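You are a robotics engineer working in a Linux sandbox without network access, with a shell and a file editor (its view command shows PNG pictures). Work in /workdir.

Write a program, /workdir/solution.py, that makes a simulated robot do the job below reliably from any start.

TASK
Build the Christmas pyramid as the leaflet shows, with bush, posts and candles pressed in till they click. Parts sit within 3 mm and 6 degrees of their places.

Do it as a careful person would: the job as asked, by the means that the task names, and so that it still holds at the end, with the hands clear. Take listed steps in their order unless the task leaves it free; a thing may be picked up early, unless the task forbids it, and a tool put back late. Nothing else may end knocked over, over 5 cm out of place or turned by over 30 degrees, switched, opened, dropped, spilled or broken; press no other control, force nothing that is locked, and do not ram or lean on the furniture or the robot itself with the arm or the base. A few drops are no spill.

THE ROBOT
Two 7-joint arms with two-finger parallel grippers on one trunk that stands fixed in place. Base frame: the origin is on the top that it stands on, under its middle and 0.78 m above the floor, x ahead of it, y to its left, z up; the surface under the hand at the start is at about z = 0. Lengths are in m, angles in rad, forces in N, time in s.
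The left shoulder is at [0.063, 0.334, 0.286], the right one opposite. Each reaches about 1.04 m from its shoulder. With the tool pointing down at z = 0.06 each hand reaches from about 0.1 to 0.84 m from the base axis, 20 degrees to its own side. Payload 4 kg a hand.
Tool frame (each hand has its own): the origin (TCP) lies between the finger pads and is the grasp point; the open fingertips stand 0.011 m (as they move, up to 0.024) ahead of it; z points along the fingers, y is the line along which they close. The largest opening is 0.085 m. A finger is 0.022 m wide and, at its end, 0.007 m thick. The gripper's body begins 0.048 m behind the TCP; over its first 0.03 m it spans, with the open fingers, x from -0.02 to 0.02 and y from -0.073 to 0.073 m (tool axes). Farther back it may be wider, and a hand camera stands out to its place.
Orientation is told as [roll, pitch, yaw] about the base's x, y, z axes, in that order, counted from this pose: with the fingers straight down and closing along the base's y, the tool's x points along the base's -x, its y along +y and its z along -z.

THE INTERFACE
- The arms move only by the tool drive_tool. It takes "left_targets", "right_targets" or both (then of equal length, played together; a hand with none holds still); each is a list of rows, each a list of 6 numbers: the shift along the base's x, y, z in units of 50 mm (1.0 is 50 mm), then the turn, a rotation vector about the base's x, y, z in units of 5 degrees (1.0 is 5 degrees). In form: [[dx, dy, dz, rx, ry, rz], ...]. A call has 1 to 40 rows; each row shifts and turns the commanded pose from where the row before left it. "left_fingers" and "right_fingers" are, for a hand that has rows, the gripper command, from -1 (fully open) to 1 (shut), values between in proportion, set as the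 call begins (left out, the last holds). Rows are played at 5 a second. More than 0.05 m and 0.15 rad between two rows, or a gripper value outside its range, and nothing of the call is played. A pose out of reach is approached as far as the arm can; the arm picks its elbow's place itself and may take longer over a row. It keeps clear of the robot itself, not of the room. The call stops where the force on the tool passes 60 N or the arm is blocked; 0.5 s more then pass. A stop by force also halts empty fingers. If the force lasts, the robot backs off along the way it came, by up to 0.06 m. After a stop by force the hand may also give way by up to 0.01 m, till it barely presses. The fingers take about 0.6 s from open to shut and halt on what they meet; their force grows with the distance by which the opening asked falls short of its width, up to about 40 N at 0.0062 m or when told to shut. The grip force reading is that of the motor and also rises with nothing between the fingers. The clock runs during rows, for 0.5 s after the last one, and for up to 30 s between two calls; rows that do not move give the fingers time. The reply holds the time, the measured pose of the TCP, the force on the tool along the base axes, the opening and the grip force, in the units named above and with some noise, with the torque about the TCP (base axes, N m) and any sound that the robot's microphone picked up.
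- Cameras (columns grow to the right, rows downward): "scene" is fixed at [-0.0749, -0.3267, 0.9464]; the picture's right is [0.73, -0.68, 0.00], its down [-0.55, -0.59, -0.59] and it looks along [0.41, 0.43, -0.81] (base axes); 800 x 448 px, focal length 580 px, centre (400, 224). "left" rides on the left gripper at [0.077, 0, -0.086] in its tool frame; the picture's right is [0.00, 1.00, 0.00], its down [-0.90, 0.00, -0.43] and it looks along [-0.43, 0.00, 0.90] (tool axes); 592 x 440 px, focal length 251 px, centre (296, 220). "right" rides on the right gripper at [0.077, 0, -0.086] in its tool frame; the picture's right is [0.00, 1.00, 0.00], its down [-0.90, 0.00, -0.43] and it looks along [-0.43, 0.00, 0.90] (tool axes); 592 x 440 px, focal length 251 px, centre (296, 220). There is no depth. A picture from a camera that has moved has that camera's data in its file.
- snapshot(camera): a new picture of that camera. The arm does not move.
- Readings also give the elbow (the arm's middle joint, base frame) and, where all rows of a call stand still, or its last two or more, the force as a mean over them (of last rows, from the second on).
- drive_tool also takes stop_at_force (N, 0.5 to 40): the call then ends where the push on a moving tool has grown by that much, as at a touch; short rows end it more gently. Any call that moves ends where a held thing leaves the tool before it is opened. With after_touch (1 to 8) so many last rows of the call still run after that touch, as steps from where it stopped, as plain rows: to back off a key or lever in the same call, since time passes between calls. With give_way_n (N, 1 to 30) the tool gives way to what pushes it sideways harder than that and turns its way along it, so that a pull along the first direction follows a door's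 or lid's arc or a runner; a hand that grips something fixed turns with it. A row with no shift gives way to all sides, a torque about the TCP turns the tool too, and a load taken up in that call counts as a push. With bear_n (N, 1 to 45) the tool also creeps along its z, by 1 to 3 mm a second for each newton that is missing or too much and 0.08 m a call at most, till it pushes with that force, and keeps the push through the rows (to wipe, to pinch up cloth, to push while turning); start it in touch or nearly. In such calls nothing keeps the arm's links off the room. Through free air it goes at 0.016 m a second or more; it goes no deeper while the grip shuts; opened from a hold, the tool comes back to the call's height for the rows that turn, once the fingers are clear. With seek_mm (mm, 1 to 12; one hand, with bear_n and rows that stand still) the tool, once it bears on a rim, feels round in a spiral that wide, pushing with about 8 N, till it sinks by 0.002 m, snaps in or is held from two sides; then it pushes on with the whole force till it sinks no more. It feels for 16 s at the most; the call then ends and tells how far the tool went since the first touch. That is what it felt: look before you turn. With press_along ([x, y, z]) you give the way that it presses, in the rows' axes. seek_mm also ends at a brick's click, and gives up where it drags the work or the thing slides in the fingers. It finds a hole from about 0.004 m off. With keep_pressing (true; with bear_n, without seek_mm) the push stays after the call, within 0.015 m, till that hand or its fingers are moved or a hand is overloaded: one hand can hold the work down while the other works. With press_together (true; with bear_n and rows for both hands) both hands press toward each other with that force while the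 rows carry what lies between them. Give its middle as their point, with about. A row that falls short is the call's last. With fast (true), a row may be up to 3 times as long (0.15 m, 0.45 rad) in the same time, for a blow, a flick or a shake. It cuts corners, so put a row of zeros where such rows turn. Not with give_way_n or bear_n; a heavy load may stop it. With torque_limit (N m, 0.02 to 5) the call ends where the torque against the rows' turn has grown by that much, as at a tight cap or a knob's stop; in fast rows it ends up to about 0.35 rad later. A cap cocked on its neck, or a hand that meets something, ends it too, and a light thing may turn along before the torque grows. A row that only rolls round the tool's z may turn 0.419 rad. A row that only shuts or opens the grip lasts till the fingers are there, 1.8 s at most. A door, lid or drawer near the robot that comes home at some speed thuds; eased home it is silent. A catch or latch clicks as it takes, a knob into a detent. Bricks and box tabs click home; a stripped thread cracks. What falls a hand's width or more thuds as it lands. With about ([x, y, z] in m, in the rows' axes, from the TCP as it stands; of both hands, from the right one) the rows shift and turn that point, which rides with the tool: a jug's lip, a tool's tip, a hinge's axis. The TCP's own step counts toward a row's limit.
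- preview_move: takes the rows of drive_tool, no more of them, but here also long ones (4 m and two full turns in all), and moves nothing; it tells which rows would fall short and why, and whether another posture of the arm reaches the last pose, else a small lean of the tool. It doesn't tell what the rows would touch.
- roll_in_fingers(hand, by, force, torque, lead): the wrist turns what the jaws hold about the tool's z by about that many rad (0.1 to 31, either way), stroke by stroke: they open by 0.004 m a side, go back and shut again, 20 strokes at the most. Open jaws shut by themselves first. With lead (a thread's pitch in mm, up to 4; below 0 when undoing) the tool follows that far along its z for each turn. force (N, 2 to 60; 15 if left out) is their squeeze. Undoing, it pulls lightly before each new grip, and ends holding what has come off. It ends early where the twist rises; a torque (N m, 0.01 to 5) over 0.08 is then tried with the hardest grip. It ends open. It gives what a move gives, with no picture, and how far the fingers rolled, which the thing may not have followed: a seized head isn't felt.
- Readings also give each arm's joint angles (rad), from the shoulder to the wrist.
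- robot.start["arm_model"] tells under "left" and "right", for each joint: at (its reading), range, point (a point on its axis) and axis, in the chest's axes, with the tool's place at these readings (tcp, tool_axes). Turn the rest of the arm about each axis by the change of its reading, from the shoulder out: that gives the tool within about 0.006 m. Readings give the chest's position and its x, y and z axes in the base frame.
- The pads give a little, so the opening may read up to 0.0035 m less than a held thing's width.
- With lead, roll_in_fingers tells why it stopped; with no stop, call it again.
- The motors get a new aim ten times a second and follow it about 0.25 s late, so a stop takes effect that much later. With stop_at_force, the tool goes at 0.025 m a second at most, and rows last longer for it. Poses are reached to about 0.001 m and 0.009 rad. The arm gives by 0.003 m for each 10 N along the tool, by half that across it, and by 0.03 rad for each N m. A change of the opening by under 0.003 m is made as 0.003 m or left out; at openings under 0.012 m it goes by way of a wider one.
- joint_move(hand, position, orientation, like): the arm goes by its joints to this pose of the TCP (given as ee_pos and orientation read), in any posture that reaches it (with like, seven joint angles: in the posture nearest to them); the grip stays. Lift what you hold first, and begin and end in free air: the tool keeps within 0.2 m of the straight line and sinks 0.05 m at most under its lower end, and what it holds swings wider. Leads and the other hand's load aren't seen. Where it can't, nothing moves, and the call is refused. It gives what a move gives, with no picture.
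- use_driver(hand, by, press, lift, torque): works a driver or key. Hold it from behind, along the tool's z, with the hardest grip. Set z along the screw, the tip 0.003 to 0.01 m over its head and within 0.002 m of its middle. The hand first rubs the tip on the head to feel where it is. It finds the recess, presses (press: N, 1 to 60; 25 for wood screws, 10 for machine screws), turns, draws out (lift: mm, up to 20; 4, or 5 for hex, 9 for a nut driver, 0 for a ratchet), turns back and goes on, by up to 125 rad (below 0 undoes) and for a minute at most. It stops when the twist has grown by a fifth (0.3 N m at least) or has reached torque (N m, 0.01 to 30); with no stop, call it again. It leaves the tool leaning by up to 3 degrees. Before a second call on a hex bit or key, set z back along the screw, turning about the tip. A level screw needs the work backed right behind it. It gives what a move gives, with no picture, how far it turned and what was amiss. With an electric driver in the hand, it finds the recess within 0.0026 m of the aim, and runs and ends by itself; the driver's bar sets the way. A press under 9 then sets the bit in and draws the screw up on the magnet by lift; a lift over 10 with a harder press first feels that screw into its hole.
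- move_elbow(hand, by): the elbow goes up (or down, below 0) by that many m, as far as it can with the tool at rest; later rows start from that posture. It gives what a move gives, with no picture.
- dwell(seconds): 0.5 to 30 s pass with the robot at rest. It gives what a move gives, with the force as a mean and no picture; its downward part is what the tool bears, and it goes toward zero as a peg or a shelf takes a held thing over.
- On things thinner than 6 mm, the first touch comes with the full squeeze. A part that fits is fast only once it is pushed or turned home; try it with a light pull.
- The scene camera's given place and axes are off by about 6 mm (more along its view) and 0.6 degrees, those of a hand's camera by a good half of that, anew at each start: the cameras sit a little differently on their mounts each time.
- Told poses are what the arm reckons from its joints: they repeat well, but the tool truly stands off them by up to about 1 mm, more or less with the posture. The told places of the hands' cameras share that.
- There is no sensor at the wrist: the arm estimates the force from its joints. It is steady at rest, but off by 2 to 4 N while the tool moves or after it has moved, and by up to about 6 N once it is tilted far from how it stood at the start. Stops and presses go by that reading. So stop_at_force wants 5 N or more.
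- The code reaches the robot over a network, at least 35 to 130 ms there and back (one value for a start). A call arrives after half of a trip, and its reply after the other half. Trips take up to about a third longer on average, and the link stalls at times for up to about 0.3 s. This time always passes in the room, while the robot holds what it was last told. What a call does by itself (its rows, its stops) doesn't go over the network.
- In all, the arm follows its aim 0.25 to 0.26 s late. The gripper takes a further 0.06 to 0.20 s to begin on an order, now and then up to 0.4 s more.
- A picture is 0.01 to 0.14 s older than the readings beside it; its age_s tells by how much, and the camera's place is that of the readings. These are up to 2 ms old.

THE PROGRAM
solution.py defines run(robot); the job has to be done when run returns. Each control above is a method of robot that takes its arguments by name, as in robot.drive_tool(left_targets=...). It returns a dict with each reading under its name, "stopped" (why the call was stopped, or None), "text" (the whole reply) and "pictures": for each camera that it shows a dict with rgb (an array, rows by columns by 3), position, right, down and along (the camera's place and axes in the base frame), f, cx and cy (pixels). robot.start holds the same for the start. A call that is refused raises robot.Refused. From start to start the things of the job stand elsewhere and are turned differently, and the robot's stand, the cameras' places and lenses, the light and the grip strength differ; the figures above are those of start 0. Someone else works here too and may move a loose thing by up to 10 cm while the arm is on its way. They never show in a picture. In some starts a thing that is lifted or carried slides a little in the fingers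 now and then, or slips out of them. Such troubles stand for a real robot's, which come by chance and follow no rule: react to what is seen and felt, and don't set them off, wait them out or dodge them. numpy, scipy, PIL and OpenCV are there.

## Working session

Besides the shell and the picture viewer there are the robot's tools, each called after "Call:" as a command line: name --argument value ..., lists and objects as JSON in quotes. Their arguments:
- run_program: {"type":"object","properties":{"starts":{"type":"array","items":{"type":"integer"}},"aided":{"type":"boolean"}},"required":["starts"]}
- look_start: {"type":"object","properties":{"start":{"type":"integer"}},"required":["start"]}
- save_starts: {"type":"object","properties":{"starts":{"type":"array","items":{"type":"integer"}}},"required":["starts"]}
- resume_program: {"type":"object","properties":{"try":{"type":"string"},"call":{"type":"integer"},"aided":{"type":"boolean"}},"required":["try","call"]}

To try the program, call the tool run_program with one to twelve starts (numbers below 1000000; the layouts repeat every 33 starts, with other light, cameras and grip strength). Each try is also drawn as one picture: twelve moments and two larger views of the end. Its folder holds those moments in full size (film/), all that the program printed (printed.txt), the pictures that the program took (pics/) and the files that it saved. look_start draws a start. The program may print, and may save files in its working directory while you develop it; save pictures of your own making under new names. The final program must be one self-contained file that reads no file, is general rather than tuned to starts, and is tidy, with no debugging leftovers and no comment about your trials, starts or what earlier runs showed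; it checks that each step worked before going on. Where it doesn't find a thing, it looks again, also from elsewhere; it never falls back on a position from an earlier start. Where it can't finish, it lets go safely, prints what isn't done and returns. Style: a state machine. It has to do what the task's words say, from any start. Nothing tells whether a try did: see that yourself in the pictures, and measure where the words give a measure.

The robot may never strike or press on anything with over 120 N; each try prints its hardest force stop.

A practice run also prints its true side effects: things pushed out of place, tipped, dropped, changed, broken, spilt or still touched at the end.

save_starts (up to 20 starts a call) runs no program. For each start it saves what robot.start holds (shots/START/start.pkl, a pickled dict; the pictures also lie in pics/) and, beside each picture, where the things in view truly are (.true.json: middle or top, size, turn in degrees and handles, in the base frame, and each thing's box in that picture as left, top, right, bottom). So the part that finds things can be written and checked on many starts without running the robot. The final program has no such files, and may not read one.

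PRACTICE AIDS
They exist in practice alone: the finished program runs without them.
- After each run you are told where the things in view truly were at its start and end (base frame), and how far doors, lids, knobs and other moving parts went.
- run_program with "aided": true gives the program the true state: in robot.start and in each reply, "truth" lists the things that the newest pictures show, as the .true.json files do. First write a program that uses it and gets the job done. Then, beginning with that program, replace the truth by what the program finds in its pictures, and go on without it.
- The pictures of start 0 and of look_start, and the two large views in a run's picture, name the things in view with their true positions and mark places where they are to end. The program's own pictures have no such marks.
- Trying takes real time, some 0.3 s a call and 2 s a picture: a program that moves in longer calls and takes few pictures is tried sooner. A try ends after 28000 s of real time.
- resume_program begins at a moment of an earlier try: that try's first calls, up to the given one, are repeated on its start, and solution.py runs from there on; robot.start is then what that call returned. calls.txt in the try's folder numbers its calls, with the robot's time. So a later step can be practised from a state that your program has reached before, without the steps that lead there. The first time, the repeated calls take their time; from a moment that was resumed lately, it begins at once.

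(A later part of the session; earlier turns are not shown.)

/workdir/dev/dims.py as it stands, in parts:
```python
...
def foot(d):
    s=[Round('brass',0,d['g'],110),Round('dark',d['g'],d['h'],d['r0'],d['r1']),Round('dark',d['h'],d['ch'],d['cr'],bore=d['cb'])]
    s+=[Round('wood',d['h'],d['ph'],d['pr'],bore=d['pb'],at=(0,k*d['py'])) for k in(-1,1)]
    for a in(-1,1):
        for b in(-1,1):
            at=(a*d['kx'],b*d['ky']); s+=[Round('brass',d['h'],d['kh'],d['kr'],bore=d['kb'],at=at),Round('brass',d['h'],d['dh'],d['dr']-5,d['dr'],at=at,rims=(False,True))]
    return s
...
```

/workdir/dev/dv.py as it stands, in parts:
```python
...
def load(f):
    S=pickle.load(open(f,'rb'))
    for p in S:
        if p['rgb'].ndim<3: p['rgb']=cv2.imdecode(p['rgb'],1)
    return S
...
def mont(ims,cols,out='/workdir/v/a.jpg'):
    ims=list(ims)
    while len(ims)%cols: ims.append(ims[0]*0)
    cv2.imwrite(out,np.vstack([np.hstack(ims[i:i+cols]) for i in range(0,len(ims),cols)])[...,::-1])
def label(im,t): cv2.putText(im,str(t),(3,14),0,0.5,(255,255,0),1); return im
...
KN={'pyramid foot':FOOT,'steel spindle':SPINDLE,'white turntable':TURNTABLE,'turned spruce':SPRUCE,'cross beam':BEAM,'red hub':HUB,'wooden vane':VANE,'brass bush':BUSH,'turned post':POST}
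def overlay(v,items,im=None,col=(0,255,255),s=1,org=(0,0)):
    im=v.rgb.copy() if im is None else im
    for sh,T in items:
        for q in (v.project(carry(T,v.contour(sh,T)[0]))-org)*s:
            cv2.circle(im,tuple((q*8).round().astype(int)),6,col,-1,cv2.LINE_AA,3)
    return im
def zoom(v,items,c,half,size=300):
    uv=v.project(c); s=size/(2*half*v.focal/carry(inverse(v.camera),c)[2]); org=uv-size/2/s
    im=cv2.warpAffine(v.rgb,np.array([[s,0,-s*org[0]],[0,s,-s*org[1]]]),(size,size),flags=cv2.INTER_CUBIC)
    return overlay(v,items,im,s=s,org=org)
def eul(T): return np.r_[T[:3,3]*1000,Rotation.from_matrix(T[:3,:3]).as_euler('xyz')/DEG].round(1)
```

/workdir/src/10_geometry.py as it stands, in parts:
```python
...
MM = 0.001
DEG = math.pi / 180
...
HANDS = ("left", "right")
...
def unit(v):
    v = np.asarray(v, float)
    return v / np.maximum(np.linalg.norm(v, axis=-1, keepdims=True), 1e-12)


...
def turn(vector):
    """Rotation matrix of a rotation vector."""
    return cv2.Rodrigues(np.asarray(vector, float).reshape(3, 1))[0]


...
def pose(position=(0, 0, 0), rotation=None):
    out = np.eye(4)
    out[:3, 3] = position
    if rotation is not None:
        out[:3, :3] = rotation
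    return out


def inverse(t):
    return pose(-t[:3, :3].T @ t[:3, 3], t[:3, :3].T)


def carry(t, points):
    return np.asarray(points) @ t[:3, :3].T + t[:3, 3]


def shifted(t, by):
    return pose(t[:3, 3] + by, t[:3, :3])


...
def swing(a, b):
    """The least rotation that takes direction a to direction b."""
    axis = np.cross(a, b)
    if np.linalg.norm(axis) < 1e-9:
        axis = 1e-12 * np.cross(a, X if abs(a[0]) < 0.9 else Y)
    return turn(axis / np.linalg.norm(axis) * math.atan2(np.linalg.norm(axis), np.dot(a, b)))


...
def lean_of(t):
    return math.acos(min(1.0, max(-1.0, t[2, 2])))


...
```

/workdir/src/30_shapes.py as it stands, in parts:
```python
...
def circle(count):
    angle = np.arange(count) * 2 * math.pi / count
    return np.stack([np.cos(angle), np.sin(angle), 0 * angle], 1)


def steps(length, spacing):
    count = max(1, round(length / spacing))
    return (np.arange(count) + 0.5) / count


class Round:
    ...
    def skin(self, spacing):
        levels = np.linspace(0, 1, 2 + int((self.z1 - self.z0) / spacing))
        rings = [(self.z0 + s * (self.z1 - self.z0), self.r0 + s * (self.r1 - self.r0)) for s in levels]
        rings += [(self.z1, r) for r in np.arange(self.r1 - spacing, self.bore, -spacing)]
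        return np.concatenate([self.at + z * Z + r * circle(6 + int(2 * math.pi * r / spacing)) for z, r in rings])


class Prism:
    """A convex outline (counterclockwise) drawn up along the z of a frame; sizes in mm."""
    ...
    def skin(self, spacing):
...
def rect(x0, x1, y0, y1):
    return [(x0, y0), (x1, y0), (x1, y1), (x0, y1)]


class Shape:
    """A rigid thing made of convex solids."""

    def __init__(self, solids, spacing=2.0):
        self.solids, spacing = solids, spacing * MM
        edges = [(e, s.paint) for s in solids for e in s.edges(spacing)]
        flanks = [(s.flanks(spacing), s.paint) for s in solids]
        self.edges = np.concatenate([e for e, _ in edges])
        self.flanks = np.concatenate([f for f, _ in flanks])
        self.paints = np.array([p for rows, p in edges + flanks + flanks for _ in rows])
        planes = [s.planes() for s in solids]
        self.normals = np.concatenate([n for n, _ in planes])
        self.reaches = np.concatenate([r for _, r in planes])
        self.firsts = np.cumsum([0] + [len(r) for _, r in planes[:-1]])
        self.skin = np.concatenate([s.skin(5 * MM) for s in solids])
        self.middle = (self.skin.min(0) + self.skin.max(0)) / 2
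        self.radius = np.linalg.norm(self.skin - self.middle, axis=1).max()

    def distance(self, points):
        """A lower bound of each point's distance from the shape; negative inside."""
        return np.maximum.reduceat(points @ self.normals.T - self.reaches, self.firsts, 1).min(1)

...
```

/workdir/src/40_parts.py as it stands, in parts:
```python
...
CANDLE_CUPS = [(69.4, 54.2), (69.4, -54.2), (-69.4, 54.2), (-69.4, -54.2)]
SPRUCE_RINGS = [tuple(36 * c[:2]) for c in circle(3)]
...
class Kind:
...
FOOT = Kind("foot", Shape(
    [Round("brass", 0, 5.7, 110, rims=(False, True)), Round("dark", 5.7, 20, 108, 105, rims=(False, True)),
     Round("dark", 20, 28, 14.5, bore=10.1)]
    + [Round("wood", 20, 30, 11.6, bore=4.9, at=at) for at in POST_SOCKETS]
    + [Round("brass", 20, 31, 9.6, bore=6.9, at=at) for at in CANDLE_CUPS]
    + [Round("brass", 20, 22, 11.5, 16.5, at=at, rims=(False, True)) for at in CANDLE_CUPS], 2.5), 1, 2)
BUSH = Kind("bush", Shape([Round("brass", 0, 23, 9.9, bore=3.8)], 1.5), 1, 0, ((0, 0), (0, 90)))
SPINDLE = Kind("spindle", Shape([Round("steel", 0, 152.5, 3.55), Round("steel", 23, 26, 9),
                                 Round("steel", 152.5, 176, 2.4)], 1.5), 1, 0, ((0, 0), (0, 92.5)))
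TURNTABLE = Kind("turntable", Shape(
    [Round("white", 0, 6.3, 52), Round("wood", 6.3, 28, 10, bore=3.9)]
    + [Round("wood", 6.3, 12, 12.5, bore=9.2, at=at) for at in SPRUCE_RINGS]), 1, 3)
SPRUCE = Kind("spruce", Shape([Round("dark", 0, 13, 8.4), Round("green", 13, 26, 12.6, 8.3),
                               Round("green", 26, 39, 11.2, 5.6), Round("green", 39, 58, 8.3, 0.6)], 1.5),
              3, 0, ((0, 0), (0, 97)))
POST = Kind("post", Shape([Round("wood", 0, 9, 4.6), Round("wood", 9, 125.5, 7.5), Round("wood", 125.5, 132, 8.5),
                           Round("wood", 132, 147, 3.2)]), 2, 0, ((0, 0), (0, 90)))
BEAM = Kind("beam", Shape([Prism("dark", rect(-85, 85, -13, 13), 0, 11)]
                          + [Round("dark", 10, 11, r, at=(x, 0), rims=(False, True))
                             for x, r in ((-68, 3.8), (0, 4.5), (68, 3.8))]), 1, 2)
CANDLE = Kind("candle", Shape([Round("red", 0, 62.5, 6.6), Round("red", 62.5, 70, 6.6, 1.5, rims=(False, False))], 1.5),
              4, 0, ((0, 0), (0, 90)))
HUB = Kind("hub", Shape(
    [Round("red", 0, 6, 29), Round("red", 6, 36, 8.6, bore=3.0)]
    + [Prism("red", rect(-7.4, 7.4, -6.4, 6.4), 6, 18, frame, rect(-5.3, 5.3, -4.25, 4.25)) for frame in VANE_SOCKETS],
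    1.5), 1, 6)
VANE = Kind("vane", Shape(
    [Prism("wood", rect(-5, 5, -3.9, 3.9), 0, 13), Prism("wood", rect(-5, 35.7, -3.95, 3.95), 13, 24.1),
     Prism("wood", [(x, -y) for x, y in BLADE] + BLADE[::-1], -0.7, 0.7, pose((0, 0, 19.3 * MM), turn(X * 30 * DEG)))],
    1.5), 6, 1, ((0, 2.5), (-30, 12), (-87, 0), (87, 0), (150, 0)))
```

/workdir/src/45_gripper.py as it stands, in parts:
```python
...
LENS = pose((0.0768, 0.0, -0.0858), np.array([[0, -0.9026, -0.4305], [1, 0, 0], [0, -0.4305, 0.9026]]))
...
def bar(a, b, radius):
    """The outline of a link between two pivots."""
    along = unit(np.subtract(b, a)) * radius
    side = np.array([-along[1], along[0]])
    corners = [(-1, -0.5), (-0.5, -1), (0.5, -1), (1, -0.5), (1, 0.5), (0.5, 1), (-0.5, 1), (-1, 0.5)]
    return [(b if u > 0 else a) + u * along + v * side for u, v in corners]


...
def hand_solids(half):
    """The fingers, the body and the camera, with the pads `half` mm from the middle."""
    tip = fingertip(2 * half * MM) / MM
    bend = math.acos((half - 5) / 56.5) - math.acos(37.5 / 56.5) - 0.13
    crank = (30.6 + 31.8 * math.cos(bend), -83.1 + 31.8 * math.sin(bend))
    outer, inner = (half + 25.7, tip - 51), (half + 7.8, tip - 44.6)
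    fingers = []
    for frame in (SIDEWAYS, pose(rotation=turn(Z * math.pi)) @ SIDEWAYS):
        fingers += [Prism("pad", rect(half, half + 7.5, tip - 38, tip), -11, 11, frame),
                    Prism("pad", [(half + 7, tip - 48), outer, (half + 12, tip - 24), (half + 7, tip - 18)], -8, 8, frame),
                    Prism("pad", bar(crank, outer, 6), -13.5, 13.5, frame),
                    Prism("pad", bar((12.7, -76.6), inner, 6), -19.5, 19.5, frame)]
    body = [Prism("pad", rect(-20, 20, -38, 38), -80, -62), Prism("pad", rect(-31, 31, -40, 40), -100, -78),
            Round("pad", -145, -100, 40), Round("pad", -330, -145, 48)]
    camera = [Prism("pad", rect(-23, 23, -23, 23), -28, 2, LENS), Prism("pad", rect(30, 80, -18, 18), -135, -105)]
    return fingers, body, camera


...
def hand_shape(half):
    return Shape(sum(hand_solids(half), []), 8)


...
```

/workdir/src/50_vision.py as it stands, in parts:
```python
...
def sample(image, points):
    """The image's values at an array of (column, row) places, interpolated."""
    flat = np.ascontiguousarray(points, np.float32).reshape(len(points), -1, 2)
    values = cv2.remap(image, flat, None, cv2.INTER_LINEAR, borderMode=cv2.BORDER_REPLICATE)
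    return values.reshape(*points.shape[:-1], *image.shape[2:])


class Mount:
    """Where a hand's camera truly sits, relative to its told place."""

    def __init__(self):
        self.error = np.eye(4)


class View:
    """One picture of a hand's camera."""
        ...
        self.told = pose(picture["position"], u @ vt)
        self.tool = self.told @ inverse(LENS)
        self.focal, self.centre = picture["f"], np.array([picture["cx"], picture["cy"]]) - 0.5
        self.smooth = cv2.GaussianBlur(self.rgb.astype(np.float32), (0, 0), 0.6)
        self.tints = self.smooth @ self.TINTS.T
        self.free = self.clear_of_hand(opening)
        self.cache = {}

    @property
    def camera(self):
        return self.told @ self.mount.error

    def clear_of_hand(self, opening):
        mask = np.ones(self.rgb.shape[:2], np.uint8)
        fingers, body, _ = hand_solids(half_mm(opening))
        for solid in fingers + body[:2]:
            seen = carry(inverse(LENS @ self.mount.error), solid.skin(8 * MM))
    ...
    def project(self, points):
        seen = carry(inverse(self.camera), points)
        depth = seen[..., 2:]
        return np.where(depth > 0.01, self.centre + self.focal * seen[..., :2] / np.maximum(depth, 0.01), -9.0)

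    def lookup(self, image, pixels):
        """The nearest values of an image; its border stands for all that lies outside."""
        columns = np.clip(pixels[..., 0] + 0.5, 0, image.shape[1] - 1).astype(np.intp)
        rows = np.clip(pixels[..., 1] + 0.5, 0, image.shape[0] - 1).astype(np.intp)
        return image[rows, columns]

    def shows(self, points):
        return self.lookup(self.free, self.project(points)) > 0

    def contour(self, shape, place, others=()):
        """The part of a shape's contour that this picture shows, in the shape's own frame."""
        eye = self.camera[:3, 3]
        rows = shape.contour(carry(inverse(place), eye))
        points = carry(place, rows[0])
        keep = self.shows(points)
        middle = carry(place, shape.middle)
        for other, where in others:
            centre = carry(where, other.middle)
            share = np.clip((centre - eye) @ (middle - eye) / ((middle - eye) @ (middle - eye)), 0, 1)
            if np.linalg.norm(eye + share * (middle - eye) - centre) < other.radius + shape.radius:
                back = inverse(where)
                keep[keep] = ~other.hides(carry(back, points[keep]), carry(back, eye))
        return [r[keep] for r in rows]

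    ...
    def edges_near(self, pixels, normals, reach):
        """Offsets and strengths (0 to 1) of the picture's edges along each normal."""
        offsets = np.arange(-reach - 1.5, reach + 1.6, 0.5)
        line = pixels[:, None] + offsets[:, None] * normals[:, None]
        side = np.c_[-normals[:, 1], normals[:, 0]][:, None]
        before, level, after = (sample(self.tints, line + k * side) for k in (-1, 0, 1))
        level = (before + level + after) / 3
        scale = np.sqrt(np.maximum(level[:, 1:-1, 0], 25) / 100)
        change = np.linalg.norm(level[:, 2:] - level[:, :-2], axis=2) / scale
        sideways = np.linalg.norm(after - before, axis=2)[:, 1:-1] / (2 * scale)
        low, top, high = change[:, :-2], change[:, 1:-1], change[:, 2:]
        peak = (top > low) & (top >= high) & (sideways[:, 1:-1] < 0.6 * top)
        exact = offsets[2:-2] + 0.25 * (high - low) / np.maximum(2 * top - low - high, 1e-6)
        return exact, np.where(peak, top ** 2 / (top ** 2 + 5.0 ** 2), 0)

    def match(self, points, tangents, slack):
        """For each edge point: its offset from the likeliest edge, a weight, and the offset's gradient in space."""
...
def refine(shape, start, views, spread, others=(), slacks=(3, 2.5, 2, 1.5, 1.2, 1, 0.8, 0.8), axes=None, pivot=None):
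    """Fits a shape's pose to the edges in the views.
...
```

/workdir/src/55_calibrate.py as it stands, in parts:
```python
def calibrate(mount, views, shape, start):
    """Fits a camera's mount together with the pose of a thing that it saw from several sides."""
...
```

Call:
run_program --starts '[0,2]' --aided true

```text
start 0: the program ran to its end; ended at 74 s after 43 calls; force stops 0; side effects: none; picture: runs/010_start0/film.png
truly, at the start (base frame, m): pyramid foot middle [0.36, 0.12, 0.025], turned -90.0 degrees; steel spindle middle [0.47, -0.13, 0.097], turned -90.0 degrees; white turntable middle [0.497, -0.24, 0.023], turned -69.0 degrees; turned spruce middle [0.402, -0.032, 0.038], turned -90.0 degrees; turned spruce middle [0.425, -0.076, 0.038], turned 155.0 degrees; turned spruce middle [0.188, -0.123, 0.038], turned 102.0 degrees; cross beam middle [0.126, 0.129, 0.011], turned -68.0 degrees; red hub middle [0.455, 0.27, 0.027], turned -90.0 degrees; wooden vane middle [0.185, 0.574, 0.007], turned -102.0 degrees; wooden vane middle [0.173, 0.445, 0.012], turned -80.0 degrees; wooden vane middle [0.253, 0.35, 0.022], turned -90.0 degrees; wooden vane middle [0.521, 0.521, 0.007], turned -117.0 degrees; wooden vane middle [0.413, 0.416, 0.022], turned -90.0 degrees; wooden vane middle [0.413, 0.35, 0.022], turned -90.0 degrees; brass bush middle [0.306, 0.279, 0.021], turned -42.0 degrees; turned post middle [0.47, -0.01, 0.083], turned -90.0 degrees
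truly, at the end (base frame, m): pyramid foot middle [0.36, 0.12, 0.025], turned -90.0 degrees; steel spindle middle [0.47, -0.13, 0.097], turned -90.0 degrees; white turntable middle [0.497, -0.24, 0.023], turned -69.0 degrees; turned spruce middle [0.402, -0.032, 0.038], turned -90.0 degrees; turned spruce middle [0.425, -0.076, 0.038], turned 155.0 degrees; turned spruce middle [0.188, -0.123, 0.038], turned 102.0 degrees; cross beam middle [0.126, 0.129, 0.011], turned -68.0 degrees; red hub middle [0.455, 0.27, 0.027], turned -90.0 degrees; wooden vane middle [0.185, 0.574, 0.007], turned -102.0 degrees; wooden vane middle [0.173, 0.445, 0.012], turned -80.0 degrees; wooden vane middle [0.253, 0.35, 0.022], turned -90.0 degrees; wooden vane middle [0.521, 0.521, 0.007], turned -117.0 degrees; wooden vane middle [0.413, 0.416, 0.022], turned -90.0 degrees; wooden vane middle [0.413, 0.35, 0.022], turned -90.0 degrees; brass bush middle [0.306, 0.279, 0.021], turned -42.0 degrees; turned post middle [0.47, -0.01, 0.083], turned -90.0 degrees
jm right [ 0.35 -0.62  0.35] dq 3.78 dt 11.6 qerr 0.05 err [0.6 1.8] 
jm left [0.34 0.13 0.23] dq 2.15 dt 6.9 qerr 0.05 err [0.2 4. ] 
left 0 [0.34 0.13 0.23] [0.    0.004] [ 0.7  0.2  0.1  1.9 -0.   1.1 -0.3]
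left 1 [0.43 0.09 0.22] [0.    0.004] [ 0.5  0.7  0.   1.2 -0.1  1.7 -0.2]
left 2 [0.35 0.14 0.23] [0.001 0.006] [ 0.4  0.2 -0.2  1.9  0.   1.1  0.6]
left 3 [0.39 0.22 0.21] [0.001 0.008] [-0.1  0.4 -0.   1.9 -0.4  1.2  0.8]
left 4 [0.32 0.03 0.21] [0.001 0.003] [ 1.4  0.6  0.5  1.5  0.1  1.4 -0.8]
left 5 [0.34 0.11 0.23] [0.001 0.004] [ 1.3  0.2  0.7  1.9 -0.2  1.1 -1. ]
left 6 [0.28 0.15 0.22] [0.001 0.006] [ 1.5 -0.1  0.6  2.3  0.3  0.7 -0.7]
jm left [0.35 0.62 0.35] dq 2.22 dt 6.4 qerr 0.04 err [0.2 4. ] 
jm right [0.34 0.11 0.23] dq 1.76 dt 5.3 qerr 0.03 err [0.4 4.4] 
right 0 [0.34 0.11 0.23] [0.    0.004] [ 1.   0.6 -0.   1.3  0.   1.3 -0.7]
right 1 [0.43 0.15 0.22] [0.018 0.086] [ 0.8  1.1 -0.3  0.3  0.   2.1 -0.6]
right 2 [0.34 0.13 0.23] [0.001 0.006] [ 1.   0.6 -0.   1.3  0.   1.3 -1.6]
right 3 [0.32 0.21 0.21] [0.013 0.125] [ 1.2  1.1  0.2  0.3  0.   2.1 -1. ]
right 4 [0.39 0.02 0.21] [0.001 0.007] [ 0.3  0.5 -0.3  1.7 -0.4  1.   0.2]
right 5 [0.35 0.1  0.23] [0.001 0.006] [ 0.8  0.6 -0.3  1.3  0.2  1.3  0.1]
right 6 [0.28 0.09 0.22] [0.001 0.007] [ 1.2  0.4 -0.1  1.7  0.3  0.9 -1. ]
jm right [ 0.4  -0.12  0.36] dq 0.61 dt 2.6 qerr 0.04 err [0.5 4.6] 
jm left [0.41 0.04 0.55] dq 1.13 dt 4.0 qerr 0.12 err [0.6 5.4] 
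real 79.2796401977539 sim 74.0

start 2: the program ran to its end; ended at 81 s after 44 calls; force stops 0; side effects: none; picture: runs/010_start2/film.png
truly, at the start (base frame, m): pyramid foot middle [0.36, -0.08, 0.025], turned -90.0 degrees; steel spindle middle [0.47, -0.33, 0.097], turned -90.0 degrees; white turntable middle [0.253, -0.44, 0.023], turned 178.0 degrees; turned spruce middle [0.402, -0.232, 0.038], turned -90.0 degrees; turned spruce middle [0.402, -0.284, 0.038], turned -90.0 degrees; turned spruce middle [0.402, -0.336, 0.038], turned -90.0 degrees; cross beam middle [0.151, -0.085, 0.014], turned 138.0 degrees; red hub middle [0.401, 0.08, 0.027], turned -98.0 degrees; wooden vane middle [0.233, 0.336, 0.016], turned 148.0 degrees; wooden vane middle [0.253, 0.216, 0.022], turned -90.0 degrees; wooden vane middle [0.253, 0.15, 0.022], turned -90.0 degrees; wooden vane middle [0.332, 0.373, 0.013], turned 159.0 degrees; wooden vane middle [0.413, 0.216, 0.022], turned -90.0 degrees; wooden vane middle [0.413, 0.15, 0.022], turned -90.0 degrees; brass bush middle [0.337, 0.092, 0.021], turned 163.0 degrees; turned post middle [0.47, -0.21, 0.083], turned -90.0 degrees
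truly, at the end (base frame, m): pyramid foot middle [0.36, -0.08, 0.025], turned -90.0 degrees; steel spindle middle [0.47, -0.33, 0.097], turned -90.0 degrees; white turntable middle [0.253, -0.44, 0.023], turned 178.0 degrees; turned spruce middle [0.402, -0.232, 0.038], turned -90.0 degrees; turned spruce middle [0.402, -0.284, 0.038], turned -90.0 degrees; turned spruce middle [0.402, -0.336, 0.038], turned -90.0 degrees; cross beam middle [0.151, -0.085, 0.014], turned 138.0 degrees; red hub middle [0.401, 0.08, 0.027], turned -98.0 degrees; wooden vane middle [0.233, 0.336, 0.016], turned 148.0 degrees; wooden vane middle [0.253, 0.216, 0.022], turned -90.0 degrees; wooden vane middle [0.253, 0.15, 0.022], turned -90.0 degrees; wooden vane middle [0.332, 0.373, 0.013], turned 159.0 degrees; wooden vane middle [0.413, 0.216, 0.022], turned -90.0 degrees; wooden vane middle [0.413, 0.15, 0.022], turned -90.0 degrees; brass bush middle [0.337, 0.092, 0.021], turned 163.0 degrees; turned post middle [0.47, -0.21, 0.083], turned -90.0 degrees
jm right [ 0.35 -0.62  0.35] dq 3.68 dt 11.3 qerr 0.01 err [0.7 1.6] 
jm left [ 0.34 -0.07  0.23] dq 3.09 dt 9.6 qerr 0.01 err [0.3 7.5] 
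left 0 [ 0.34 -0.07  0.23] [0.    0.007] [ 1.   0.5 -0.   1.5  0.   1.2 -0.6]
left 1 [ 0.43 -0.11  0.22] [0.002 0.046] [ 0.7  1.1 -0.5  0.4  0.2  2.  -0.6]
left 2 [ 0.35 -0.06  0.23] [0.002 0.044] [ 0.7  0.5 -0.4  1.4  0.2  1.3  0.1]
left 3 [0.39 0.02 0.21] [0.001 0.003] [ 0.1  0.5 -0.5  1.7 -0.3  1.   0.2]
left 4 [ 0.32 -0.17  0.21] [0.    0.005] [ 1.3  1.1  0.2  0.5  0.1  2.  -0.9]
left 5 [ 0.34 -0.09  0.23] [0.001 0.004] [ 1.2  0.5  0.3  1.4 -0.2  1.2 -1.4]
left 6 [ 0.28 -0.05  0.22] [0.001 0.004] [ 1.3  0.3  0.2  1.9  0.2  0.8 -0.9]
jm left [0.35 0.62 0.35] dq 2.08 dt 6.1 qerr 0.03 err [0.8 5.5] 
jm right [ 0.34 -0.09  0.23] dq 1.52 dt 4.6 qerr 0.02 err [0.4 6.4] 
right 0 [ 0.34 -0.09  0.23] [0.    0.006] [ 0.7  0.2 -0.   1.9  0.   1.1 -0.4]
right 1 [ 0.43 -0.05  0.22] [0.001 0.008] [ 0.6  0.8 -0.   1.1 -0.1  1.8 -0.2]
right 2 [ 0.34 -0.07  0.23] [0.001 0.005] [ 0.9  0.3  0.2  1.8 -0.   1.1 -1.2]
right 3 [0.32 0.01 0.21] [0.    0.003] [ 1.2  0.6  0.1  1.4  0.2  1.5 -1. ]
right 4 [ 0.39 -0.18  0.21] [0.001 0.005] [-0.3  0.4 -0.6  1.8 -0.3  1.1  0.5]
right 5 [ 0.35 -0.1   0.23] [0.002 0.006] [ 0.1  0.3 -0.7  1.8  0.2  1.1  0.3]
right 6 [ 0.28 -0.11  0.22] [0.001 0.003] [ 0.3 -0.  -0.6  2.2  0.2  0.7 -0.7]
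jm right [ 0.4  -0.12  0.36] dq 0.76 dt 3.1 qerr 0.01 err [0.2 3.9] 
jm left [0.41 0.04 0.55] dq 1.13 dt 4.0 qerr 0.00 err [0.7 2. ] 
real 87.6143651008606 sim 80.5
```

```bash
cd /workdir; cp runs/010_start0/shots.pkl data/cal0.pkl; cp runs/010_start2/shots.pkl data/cal2.pkl; cat > /tmp/a.py <<'E'
exec(open('/workdir/dev/dv.py').read())
for s,fy in ((2,-.08),(0,.12)):
    S=load(f'data/cal{s}.pkl'); M={h:Mount() for h in HANDS}
    V=[View(p,M[p['hand']],p['width']) for p in S]
    for h in HANDS:
        vs=[v for v,p in zip(V,S) if p['hand']==h and p['tag']=='c']
        for sel in ([0,3,4],[1,2,3,4,5],[2,3,4,5,6],range(7)):
            M[h].error=np.eye(4); F=calibrate(M[h],[vs[i] for i in sel],FOOT.shape,pose((.36,fy,.009)))
            print(s,h,eul(M[h].error),eul(F))
        print(np.array([eul(refine(FOOT.shape,F,[v],[.002]*3+[.0001,.0001,.01]).place)[[0,1,2,5]] for v in vs]).T)
ims=[]
for v,p in zip(V,S):
    if p['tag']!='h': continue
    if 'other' in p: im=zoom(v,[(hand_shape(42 if len(ims)==0 else 8),p['other'])],carry(p['other'],[0.02,0,-.06]),.13,592)[76:516]
    else: im=v.rgb.copy(); im[v.free==0]=im[v.free==0]//2+np.uint8([0,0,100])
    ims.append(im)
mont(ims,3)
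E
python3 /tmp/a.py
```

```text
2 left [-4.4  2.1 -1.1 -0.3 -0.  -0.4] [360.8 -79.4   8.6  -0.   -0.    0.1]
2 left [-3.5  1.2 -1.4 -0.4 -0.2 -0.4] [361.2 -79.9   8.6   0.1  -0.1  -0. ]
2 left [-3.5  1.3 -1.6 -0.4 -0.2 -0.4] [361.2 -79.9   8.8   0.   -0.    0. ]
2 left [-3.3  1.  -1.4 -0.4 -0.2 -0.4] [361.2 -79.9   8.5   0.   -0.1  -0.1]
[[361.2 361.5 361.2 360.9 361.3 361.2 361.2]
 [-79.7 -79.9 -79.9 -80.  -79.9 -79.9 -79.8]
 [  8.7   8.5   8.5   8.6   8.5   8.5   8.4]
 [ -0.1  -0.1  -0.1  -0.1  -0.   -0.1  -0.1]]
2 right [ 0.   0.6  2.3 -0.1 -0.1 -0.2] [361.4 -79.1   9.    0.   -0.1   0. ]
2 right [ 0.7  1.   3.1 -0.2 -0.1 -0.3] [360.6 -79.9   8.5   0.   -0.1   0. ]
2 right [ 1.2  0.9  2.9 -0.2 -0.2 -0.3] [360.7 -79.9   8.7   0.1  -0.1   0. ]
2 right [ 0.6  0.9  3.1 -0.2 -0.1 -0.3] [360.6 -79.9   8.6   0.   -0.1   0. ]
[[360.6 360.5 360.6 360.4 360.6 360.5 360.6]
 [-79.8 -79.8 -79.9 -80.  -79.8 -80.1 -79.9]
 [  8.9   8.    8.9   8.7   8.2   8.8   8.5]
 [  0.   -0.    0.1   0.    0.1   0.    0. ]]
0 left [ 0.4 -0.5  0.6 -0.1  0.2  0. ] [358.  121.5   6.8  -0.   -0.   -0.2]
0 left [ 0.4 -3.1 -1.5 -0.2  0.1  0. ] [360.5 120.9   7.7   0.   -0.1  -0.1]
0 left [ 0.5 -2.8 -1.8 -0.2  0.1  0.1] [360.6 120.7   8.1   0.   -0.1  -0.2]
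0 left [ 0.6 -3.1 -1.8 -0.3  0.1  0.1] [360.6 120.7   8.1  -0.   -0.1  -0.2]
[[360.8 360.6 360.7 359.8 360.5 360.7 360.8]
 [120.5 121.2 120.9 121.2 120.7 120.9 119.6]
 [  8.4   7.8   8.2   7.2   8.2   8.4   8.2]
 [ -0.3  -0.2  -0.2  -0.3  -0.2  -0.2  -0.2]]
0 right [ 4.2  0.9  3.2  0.  -0.2 -0. ] [358.5 120.1   8.   -0.   -0.1   0. ]
0 right [ 4.8 -1.2  1.6 -0.1 -0.3 -0.1] [360.4 120.4   8.8   0.   -0.    0. ]
0 right [ 4.9 -1.4  1.3 -0.2 -0.3 -0.3] [360.6 120.4   9.3   0.1  -0.    0.2]
0 right [ 4.4 -1.3  1.6 -0.2 -0.2 -0.2] [360.4 120.4   9.    0.1  -0.    0.1]
[[360.2 360.4 360.5 360.4 360.  360.6 360.6]
 [120.6 120.5 120.4 120.4 120.5 120.1 120.5]
 [  9.1   8.3   9.3   8.9   8.3   9.5  10. ]
 [  0.1   0.1   0.2   0.1   0.2   0.1   0.1]]
```

View /workdir/v/a.jpg

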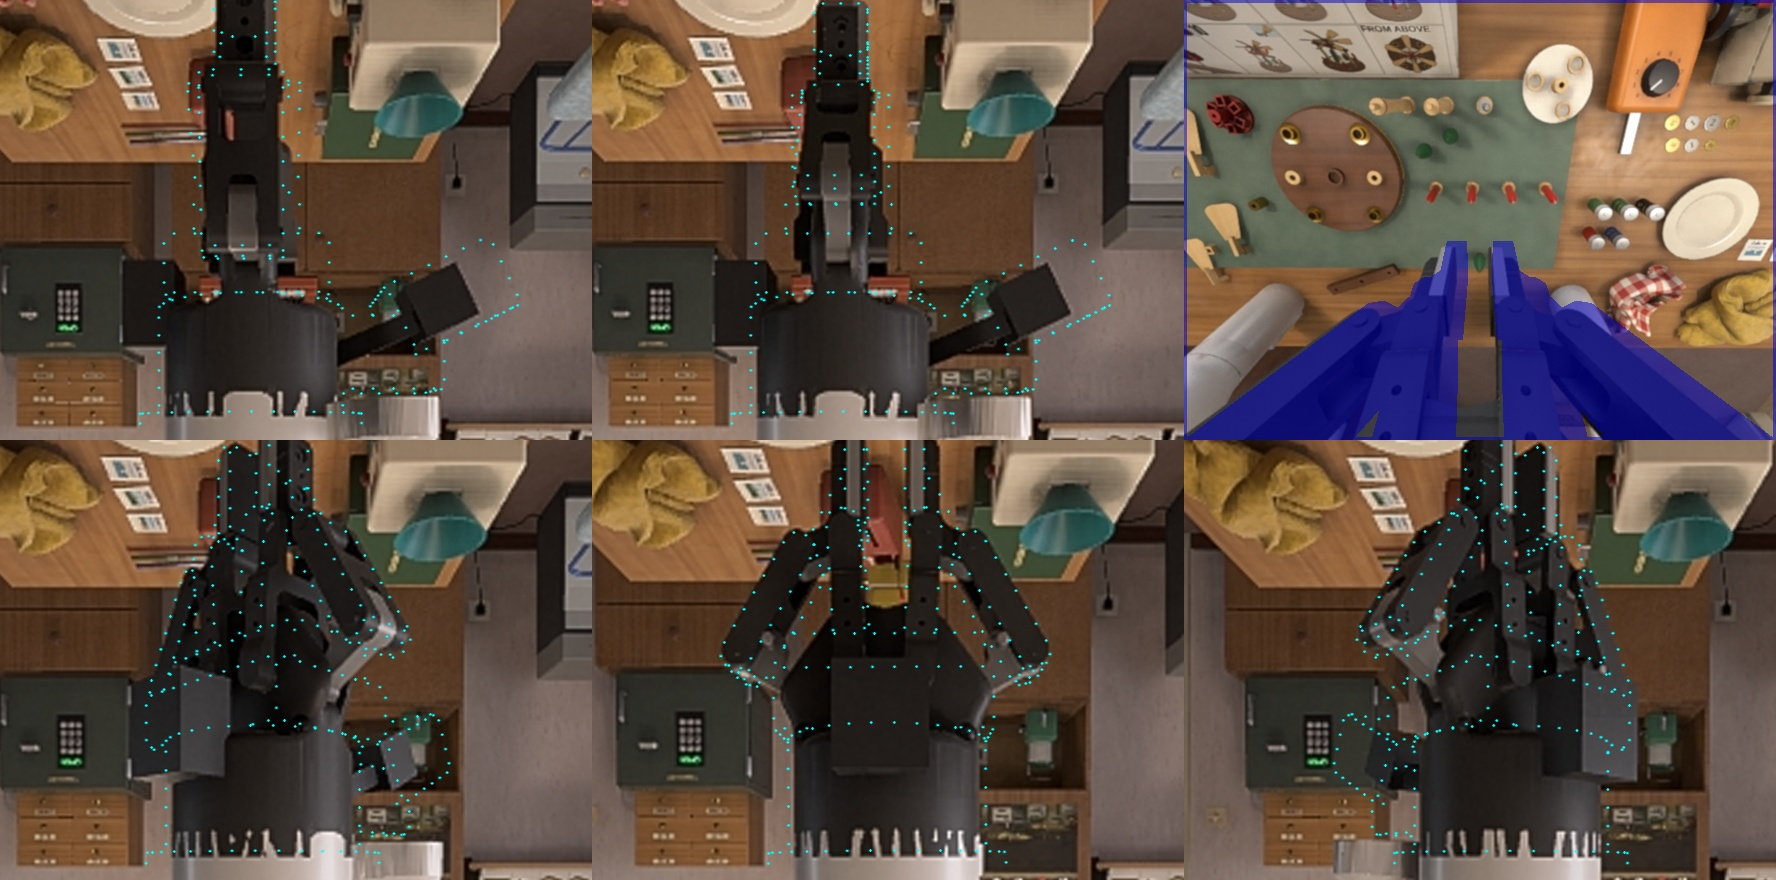

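```bash
cd /workdir; python3 - <<'E'
p='/workdir/src/45_gripper.py'; s=open(p).read()
s=s.replace('''    camera = [Prism("pad", rect(-23, 23, -23, 23), -28, 2, LENS), Prism("pad", rect(30, 80, -18, 18), -135, -105)]
''','''    camera = [Prism("pad", rect(-22, 22, -16, 16), -27, 3, LENS), Prism("pad", rect(30, 70, -10, 10), -125, -100),
              Prism("pad", rect(-58, -25, -20, 20), -118, -74)]
''').replace("bar(crank, outer, 6)","bar(crank, outer, 7)")
open(p,'w').write(s)
p='/workdir/src/40_parts.py'; s=open(p).read()
s=s.replace("((0, 2.5), (-30, 12), (-87, 0), (87, 0), (150, 0)))","((0, 2.5), (-32, 11), (-50, 4), (-68, 0), (-87, -8), (150, 0)))")
s+='''VANE_HOLDER = Kind("vane holder", Shape([Prism("wood", rect(-8.2, 8.2, -7.4, 7.4), 0, 12, None, rect(-5.2, 5.2, -4.2, 4.2))],
                                        1.5), 6, 2)
'''
open(p,'w').write(s)
p='/workdir/src/50_vision.py'; s=open(p).read()
a=s.index('class Mount'); b=s.index('    @property')
s=s[:a]+'''# Ranges of log(red / green), log(green / blue) and log(brightness) for each paint.
PAINTS = {
    "mat": ((-0.10, 0.02), (0.15, 0.27), (3.3, 5.2)),
    "dark": ((0.27, 0.55), (0.12, 0.42), (3.0, 4.8)),
    "wood": ((0.17, 0.32), (0.32, 0.50), (4.2, 5.6)),
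    "white": ((0.0, 0.18), (0.02, 0.20), (4.9, 5.6)),
    "steel": ((0.05, 0.22), (0.0, 0.30), (3.5, 5.6)),
    "brass": ((0.0, 0.36), (0.62, 2.0), (2.8, 5.6)),
    "green": ((-0.9, -0.28), (0.3, 0.8), (2.8, 4.8)),
    "red": ((0.62, 2.5), (0.0, 0.5), (2.8, 5.2)),
}
HEADINGS = 8


def tones(rgb):
    level = np.log(rgb + np.float32(4))
    return np.stack([level[..., 0] - level[..., 1], level[..., 1] - level[..., 2],
                     np.log(rgb.mean(-1, dtype=np.float32) + 4)], -1)


class Mount:
    """Where a hand's camera truly sits relative to its told place, and its colour cast."""

    def __init__(self):
        self.error = np.eye(4)
        self.cast = np.zeros(3, np.float32)


class View:
    """One picture of a hand's camera."""

    TINTS = np.array([[1 / 3, 1 / 3, 1 / 3], [1.3, -1.3, 0], [0.6, 0.6, -1.2]], np.float32)

    def __init__(self, picture, mount, opening):
        self.rgb, self.mount = np.asarray(picture["rgb"]), mount
        u, _, vt = np.linalg.svd(np.array([picture["right"], picture["down"], picture["along"]]).T)
        self.told = pose(picture["position"], u @ vt)
        self.tool = self.told @ inverse(LENS)
        self.focal, self.centre = picture["f"], np.array([picture["cx"], picture["cy"]]) - 0.5
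        self.tints = (32 * cv2.GaussianBlur(self.rgb.astype(np.float32), (0, 0), 0.6) @ self.TINTS.T).astype(np.int16)
        self.free = self.clear_of_hand(opening)

'''+s[b:]
s=s.replace("(sample(self.tints, line + k * side) for k","(sample(self.tints, line + k * side) / np.float32(32) for k")
s=s.replace('''    def contour(self, shape, place''','''    def likeness(self, paint, rgb):
        """How well colours agree with a paint, from 0 to 1."""
        low, high = np.array(PAINTS[paint], np.float32).T
        tone = tones(rgb) - self.mount.cast
        off = np.maximum(0, np.maximum(low - tone, tone - high)) / np.float32([0.04, 0.05, 0.15])
        return np.exp(-0.5 * (off ** 2).sum(-1))

    def evidence(self, paint):
        """For each heading, a half-size map of how near an edge of that heading lies beside this paint."""
        tints = self.tints / np.float32(32)
        dx, dy = (cv2.Sobel(tints, -1, *order, scale=1 / 8) for order in ((1, 0), (0, 1)))
        xx, xy, yy = (cv2.blur(np.einsum("ijk,ijk->ij", a, b), (3, 3)) for a, b in ((dx, dx), (dx, dy), (dy, dy)))
        power = np.hypot(xx - yy, 2 * xy) * 100 / np.maximum(tints[..., 0], 25)
        painted = self.likeness(paint, cv2.blur(self.rgb, (2, 2)))
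        strength = power / (power + 4.0 ** 2) * (0.15 + 0.85 * cv2.dilate(painted, np.ones((5, 5))))
        heading, maps = np.arctan2(2 * xy, xx - yy), []
        for k in range(HEADINGS):
            level = strength * np.maximum(0, np.cos(heading - k * 2 * math.pi / HEADINGS)) ** 2
            level = cv2.GaussianBlur(cv2.dilate(level, np.ones((3, 3))), (0, 0), 1.0)
            maps.append(np.where(self.free > 0, level, 0.35)[::2, ::2])
        maps = np.pad(np.array(maps)[:, 1:-1, 1:-1], ((0, 0), (1, 1), (1, 1)), constant_values=0.35)
        return (255 * maps).astype(np.uint8)

    def contour(self, shape, place''')
open(p,'w').write(s)
E
cat > src/58_search.py <<'E'


# ---------------------------------------------------------------- finding parts

TILE = 0.048
SHIFTS = np.array([(x, y, 0) for x in np.arange(-22, 23, 4) for y in np.arange(-22, 23, 4)], np.float32) * MM


def laid(shape, rotation, spot):
    """The pose of a shape turned this way, with its middle over a spot and its lowest point on it."""
    height = (shape.skin @ rotation[2]).min()
    return pose(spot - (rotation @ shape.middle) * (1, 1, 0) - height * Z, rotation)


@functools.cache
def lies(kind):
    """Each way in which a part can lie at the origin, finely enough for a first match."""
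    out = []
    for roll, pitch in kind.rests:
        upright = (roll, pitch) == (0, 0)
        span = 2 * math.pi / (max(kind.folds, 1) if upright else 1)
        count = 1 if upright and not kind.folds else math.ceil(span * min(kind.shape.radius, 0.09) / (7 * MM))
        out += [laid(kind.shape, turn(Z * span * k / count) @ turn(Y * pitch * DEG) @ turn(X * roll * DEG), np.zeros(3))
                for k in range(count)]
    return np.array(out)


@functools.cache
def sketch(shape, direction):
    """A few contour points, with tangents and paints, as seen from about this direction."""
    look = unit(direction)
    points, tangents, _, paints = shape.contour(shape.middle + 0.3 * look)
    length = np.cumsum(np.linalg.norm(np.cross(tangents, look), axis=1))
    picks = np.searchsorted(length, steps(40, 1) * length[-1])
    return points[picks], tangents[picks], np.searchsorted(shape.palette, paints[picks])


def tile_scores(kind, view, maps, spot):
    """How well the picture's edges agree with each lie at each shift round a spot."""
    places, camera = lies(kind), view.camera
    turns, origins = places[:, :3, :3], places[:, :3, 3] + spot
    looks = unit(np.einsum("hji,hj->hi", turns, camera[:3, 3] - origins) - kind.shape.middle)
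    points, tangents, paints = map(np.array, zip(*(sketch(kind.shape, tuple(d)) for d in (4 * looks).round())))
    seen = (points @ turns.transpose(0, 2, 1) + (origins - camera[:3, 3])[:, None]) @ camera[:3, :3]
    along = tangents @ turns.transpose(0, 2, 1) @ camera[:3, :3]
    along = along[..., :2] - seen[..., :2] * along[..., 2:] / np.maximum(seen[..., 2:], 0.01)
    heading = (np.arctan2(along[..., 0], -along[..., 1]) * HEADINGS / math.pi).round().astype(np.int32) % HEADINGS
    x, y, z = (seen[..., k, None].astype(np.float32) + (SHIFTS @ camera[:3, k]).astype(np.float32) for k in range(3))
    scale = np.float32(view.focal / 2) / np.maximum(z, np.float32(0.01))
    height, width = maps.shape[2:]
    columns = np.clip(x * scale + np.float32(view.centre[0] / 2 + 0.5), 0, width - 1).astype(np.int32)
    rows = np.clip(y * scale + np.float32(view.centre[1] / 2 + 0.5), 0, height - 1).astype(np.int32)
    layer = ((paints * HEADINGS + heading) * height).astype(np.int32)
    return maps.take((layer[..., None] + rows) * width + columns).mean(1, dtype=np.float32) / 255


def painted(shape, place, views, others=()):
    """How well the colours on a shape's visible skin agree with its paints."""
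    found = []
    for view in views:
        points, _, outward, paints = view.contour(shape, place, others)
        rim = outward.any(1)
        pixels = view.project(carry(place, points[rim]))
        inward = unit(pixels - view.project(carry(place, points[rim] + 1e-4 * outward[rim])))
        colours = view.lookup(view.rgb, pixels + 2 * inward)
        found += [view.likeness(paint, colours[paints[rim] == paint]) for paint in shape.palette]
    found = np.concatenate(found)
    return float(found.sum() / max(len(found), 10))


def nearest_views(views, point, count):
    return sorted((v for v in views if v.shows(point)), key=lambda v: np.linalg.norm(v.camera[:3, 3] - point))[:count]


def locate(kind, start, views, floor, others=()):
    """Fits a loose part from a rough pose; it counts as lying level where that fits as well."""
    shape, slacks = kind.shape, (4, 3, 3, 2, 2, 1.5, 1.2, 1, 0.8)
    fit = refine(shape, start, views, [6 * MM] * 3 + [12 * DEG] * 3, others, slacks)
    if (0, 0) in kind.rests and lean_of(fit.place) < 20 * DEG:
        spot = carry(fit.place, shape.middle)
        upright = pose((*spot[:2], floor(spot)), swing(fit.place[:3, 2], Z) @ fit.place[:3, :3])
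        level = refine(shape, upright, views, [4 * MM, 4 * MM, 0.7 * MM, 0.1 * DEG, 0.1 * DEG, 6 * DEG], others, slacks[3:])
        if level.score > fit.score - 0.02:
            fit = level
    fit.score *= 0.5 + 0.5 * min(1.0, painted(shape, fit.place, views, others) / 0.7)
    return fit


def overlap(shape, place, other, where):
    """Whether two shapes would stand in each other."""
    if np.linalg.norm(carry(place, shape.middle) - carry(where, other.middle)) > shape.radius + other.radius:
        return False
    points = carry(inverse(where) @ place, shape.skin[::3])
    return (other.distance(points) < 2 * MM).mean() > 0.25


def search(kind, views, box, floor, others=(), count=1):
    """The best fits for a kind of part within a box (x0, x1, y0, y1) on the table, best first."""
    shape, maps, guesses = kind.shape, {}, []
    for x, y in itertools.product(np.arange(box[0] + TILE / 2, box[1] + TILE / 2, TILE),
                                  np.arange(box[2] + TILE / 2, box[3] + TILE / 2, TILE)):
        spot = np.array([x, y, np.mean([floor((x + dx, y + dy)) for dx, dy, _ in SHIFTS[::13]])])
        near = nearest_views(views, spot + 0.015 * Z, 3)
        probes = spot + np.concatenate([1.5 * SHIFTS + z * Z for z in (0.008, 0.022)])
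        if not near or np.mean([v.likeness(shape.main_paint, v.lookup(v.rgb, v.project(probes))) for v in near], 0).max() < 0.6:
            continue
        for view in near:
            if view not in maps:
                maps[view] = np.array([view.evidence(paint) for paint in shape.palette])
        scores = np.mean([tile_scores(kind, view, maps[view], spot) for view in near], 0)
        for lie in np.argsort(-scores.max(1))[:3]:
            guesses.append((scores[lie].max(), shifted(lies(kind)[lie], spot + SHIFTS[scores[lie].argmax()])))
    fits, tried = [], 0
    for score, place in sorted(guesses, key=lambda guess: -guess[0]):
        if score < 0.3 or tried >= 12 + 9 * count:
            break
        if not any(overlap(shape, place, *other) for other in others):
            fits.append(locate(kind, place, nearest_views(views, carry(place, shape.middle), 4), floor, others))
            tried += 1
    best = []
    for fit in sorted(fits, key=lambda fit: -fit.score):
        if not any(overlap(shape, fit.place, *other) for other in [*others, *((shape, b.place) for b in best)]):
            best.append(fit)
    return best


def find_mat(views, foot):
    """The mat under the foot, as a shape and its pose."""
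    cell, size = 3 * MM, 400
    grid = foot[:3, 3] + cell * np.stack(np.broadcast_arrays(*(np.ogrid[:size, :size]), size / 2), -1) - cell * size / 2
    votes, counts = np.zeros((2, size, size))
    for view in views:
        shown = view.shows(grid)
        votes += shown * view.likeness("mat", view.lookup(view.rgb, view.project(grid)))
        counts += shown
    green = cv2.morphologyEx((votes > 0.55 * np.maximum(counts, 1)).astype(np.uint8), cv2.MORPH_OPEN, np.ones((7, 7)))
    labels, _ = ndimage.label(green | (np.linalg.norm(grid - foot[:3, 3], axis=2) < 0.14))
    points = grid[labels == labels[size // 2, size // 2]][:, :2]
    (x, y), (length, width), angle = cv2.minAreaRect((points / MM).astype(np.float32))
    slab = Shape([Prism("mat", rect(-length / 2, length / 2, -width / 2, width / 2), -20, 0)], 50)
    return slab, pose((x * MM, y * MM, foot[2, 3]), turn(Z * angle * DEG))
E
python3 - <<'E'
p='/workdir/src/30_shapes.py'; s=open(p).read()
s=s.replace('''        planes = [s.planes()''','''        self.palette, counts = np.unique(self.paints, return_counts=True)
        self.main_paint = paint or self.palette[counts.argmax()]
        planes = [s.planes()''').replace("def __init__(self, solids, spacing=2.0):","def __init__(self, solids, spacing=2.0, paint=None):")
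open(p,'w').write(s)
p='/workdir/src/40_parts.py'; s=open(p).read()
s=s.replace("for at in CANDLE_CUPS], 2.5), 1, 2)",'for at in CANDLE_CUPS], 2.5, "dark"), 1, 2)').replace("for at in SPRUCE_RINGS]), 1, 3)",'for at in SPRUCE_RINGS], 2, "white"), 1, 3)')
open(p,'w').write(s)
E
cat > dev/tsearch.py <<'E'
exec(open('/workdir/dev/dv.py').read())
ims=[]
for s in map(int,sys.argv[1:]):
    S=load(f'data/survey_{s}.pkl'); M={h:Mount() for h in HANDS}
    for h,e in pickle.load(open(f'data/mount_{s}.pkl','rb')).items(): M[h].error=e
    A=[View(p,M[p['hand']],p['width']) for p in S]; V=[v for v,p in zip(A,S) if p['tag']=='s']
    tr={(t['name'],tuple(t['centre'])):t for p in S for t in p['truth']}
    t0=time.time(); f=search(FOOT,V,(.2,.55,-.3,.3),lambda p:.009); F=f[0].place
    print(s,'foot',eul(F),[round(x.score,2) for x in f[:3]],round(time.time()-t0,1))
    for h in HANDS:
        M[h].cast[:2]=np.median(np.concatenate([tones(v.lookup(v.rgb,v.project(carry(F,.04*circle(40)+.02*Z)))) for v,p in zip(A,S) if p['tag']=='c' and p['hand']==h]),0)[:2]-(.365,.27)
    slab,mp=find_mat(V,F); c=carry(mp,slab.solids[0].outline); print('mat',c.min(0)-F[:3,3],c.max(0)-F[:3,3],eul(mp)[5])
    floor=lambda p: mp[2,3] if slab.distance(carry(inverse(mp),[[p[0],p[1],0]]))[0]<0 else 0.
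    others=[(FOOT.shape,F)]
    for K in (TURNTABLE,HUB,BEAM,POST,SPINDLE,CANDLE,SPRUCE,VANE,BUSH,VANE_HOLDER):
        t0=time.time(); f=search(K,V,(.03,.62,F[1,3]-.5,F[1,3]+.55),floor,others,K.count)
        T=[(np.array(c),t['tilt']) for (n,c),t in tr.items() if KN[n] is K]; o=[]
        for x in f[:K.count+2]:
            m=carry(x.place,K.shape.middle); d=min([(np.linalg.norm(m-c),t) for c,t in T],default=(0,0))
            o.append(f'{x.score:.2f}/{d[0]*1000:.0f}'+(f'/t{lean_of(x.place)/DEG:.0f}:{d[1]}' if d[0]<.03 and max(d[1],lean_of(x.place)/DEG)>4 else ''))
        print(' ',K.name,' '.join(o[:K.count]),'|',' '.join(o[K.count:]),f'{time.time()-t0:.1f}s')
        others+=[(K.shape,x.place) for x in f[:K.count] if x.score>.4]
    ims+=[overlay(V[i],others) for i in (3,5,8)]
mont(ims[:6],3)
E
python3 dev/tsearch.py 5 11
```

```text
5 foot [ 359.4  119.6    9.9    0.    -0.  -179.9] [np.float64(0.78), np.float64(0.17), np.float64(0.15)] 3.0
mat [-0.201 -0.396  0.   ] [0.144 0.396 0.   ] 90.0Traceback (most recent call last):
  File "/workdir/dev/tsearch.py", line 16, in <module>
    t0=time.time(); f=search(K,V,(.03,.62,F[1,3]-.5,F[1,3]+.55),floor,others,K.count)
                      ~~~~~~^^^^^^^^^^^^^^^^^^^^^^^^^^^^^^^^^^^^^^^^^^^^^^^^^^^^^^^^^
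  File "/workdir/src/58_search.py", line 118, in search
    fits.append(locate(kind, place, nearest_views(views, carry(place, shape.middle), 4), floor, others))
                ~~~~~~^^^^^^^^^^^^^^^^^^^^^^^^^^^^^^^^^^^^^^^^^^^^^^^^^^^^^^^^^^^^^^^^^^^^^^^^^^^^^^^^^
  File "/workdir/src/58_search.py", line 85, in locate
    fit.score *= 0.5 + 0.5 * min(1.0, painted(shape, fit.place, views, others) / 0.7)
                                      ~~~~~~~^^^^^^^^^^^^^^^^^^^^^^^^^^^^^^^^^
  File "/workdir/src/58_search.py", line 67, in painted
    found = np.concatenate(found)
ValueError: need at least one array to concatenate
```

```bash
cd /workdir; sed -i 's/^    found = \[\]$/    found = [np.zeros(0)]/' src/58_search.py; python3 dev/tsearch.py 5 11
```

```text
5 foot [ 359.4  119.6    9.9    0.    -0.  -179.9] [np.float64(0.78), np.float64(0.17), np.float64(0.15)] 2.9
mat [-0.201 -0.396  0.   ] [0.144 0.396 0.   ] 90.0
  turntable 0.81/1 | 0.17/303 0.14/47 2.0s
  hub 0.67/1 |  1.1s
  beam 0.83/1 | 0.34/467 0.28/369 3.6s
  post 0.70/0 0.58/60 | 0.44/379 0.29/399 4.4s
  spindle 0.68/515 | 0.63/352 0.62/380 4.8s
  candle 0.73/0 0.70/0 0.70/0 0.65/0 | 0.28/0 0.28/0/t94:0 1.0s
  spruce 0.58/1 0.57/1 0.54/1/t97:97 |  0.7s
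  vane 0.82/1 0.81/2 0.81/2 0.80/2 0.76/2/t34:33 0.71/1/t9:8 | 0.40/569 0.39/224 10.0s
  bush 0.80/1 | 0.32/606 0.21/232 0.9s
  vane holder 0.73/0 0.72/0 0.66/0/t7:0 0.62/0 0.61/0 0.48/0/t66:0 | 0.34/0/t24:0 0.33/0/t19:0 2.9s
11 foot [359.7 -29.4   7.3  -0.   -0.   -0. ] [np.float64(0.58), np.float64(0.12), np.float64(0.08)] 1.7
mat [-0.201 -0.399  0.   ] [0.147 0.399 0.   ] 90.0
  turntable 0.61/2 | 0.26/66 0.21/299 1.7s
  hub 0.53/1 |  1.9s
  beam 0.74/3/t7:8 | 0.38/411 0.32/444 2.6s
  post 0.50/4 0.47/62 | 0.31/340 0.31/214 2.5s
  spindle 0.52/168 | 0.50/328 0.48/360 2.4s
  candle 0.59/0 0.51/0 0.47/0 0.42/0 | 0.33/0/t96:0 0.31/0 0.8s
  spruce 0.47/4 0.47/3 0.44/3 |  0.6s
  vane 0.79/1/t4:3 0.76/1/t34:33 0.71/1 0.69/2/t85:87 0.66/2/t5:3 0.65/2 | 0.35/11/t89:33 0.31/463 9.5s
  bush 0.59/2 | 0.25/218 0.18/199 0.9s
  vane holder 0.78/0 0.73/0 0.54/0 0.52/0 0.50/0/t15:0 0.48/0/t34:0 | 0.34/0 0.28/0/t47:0 2.6s
```

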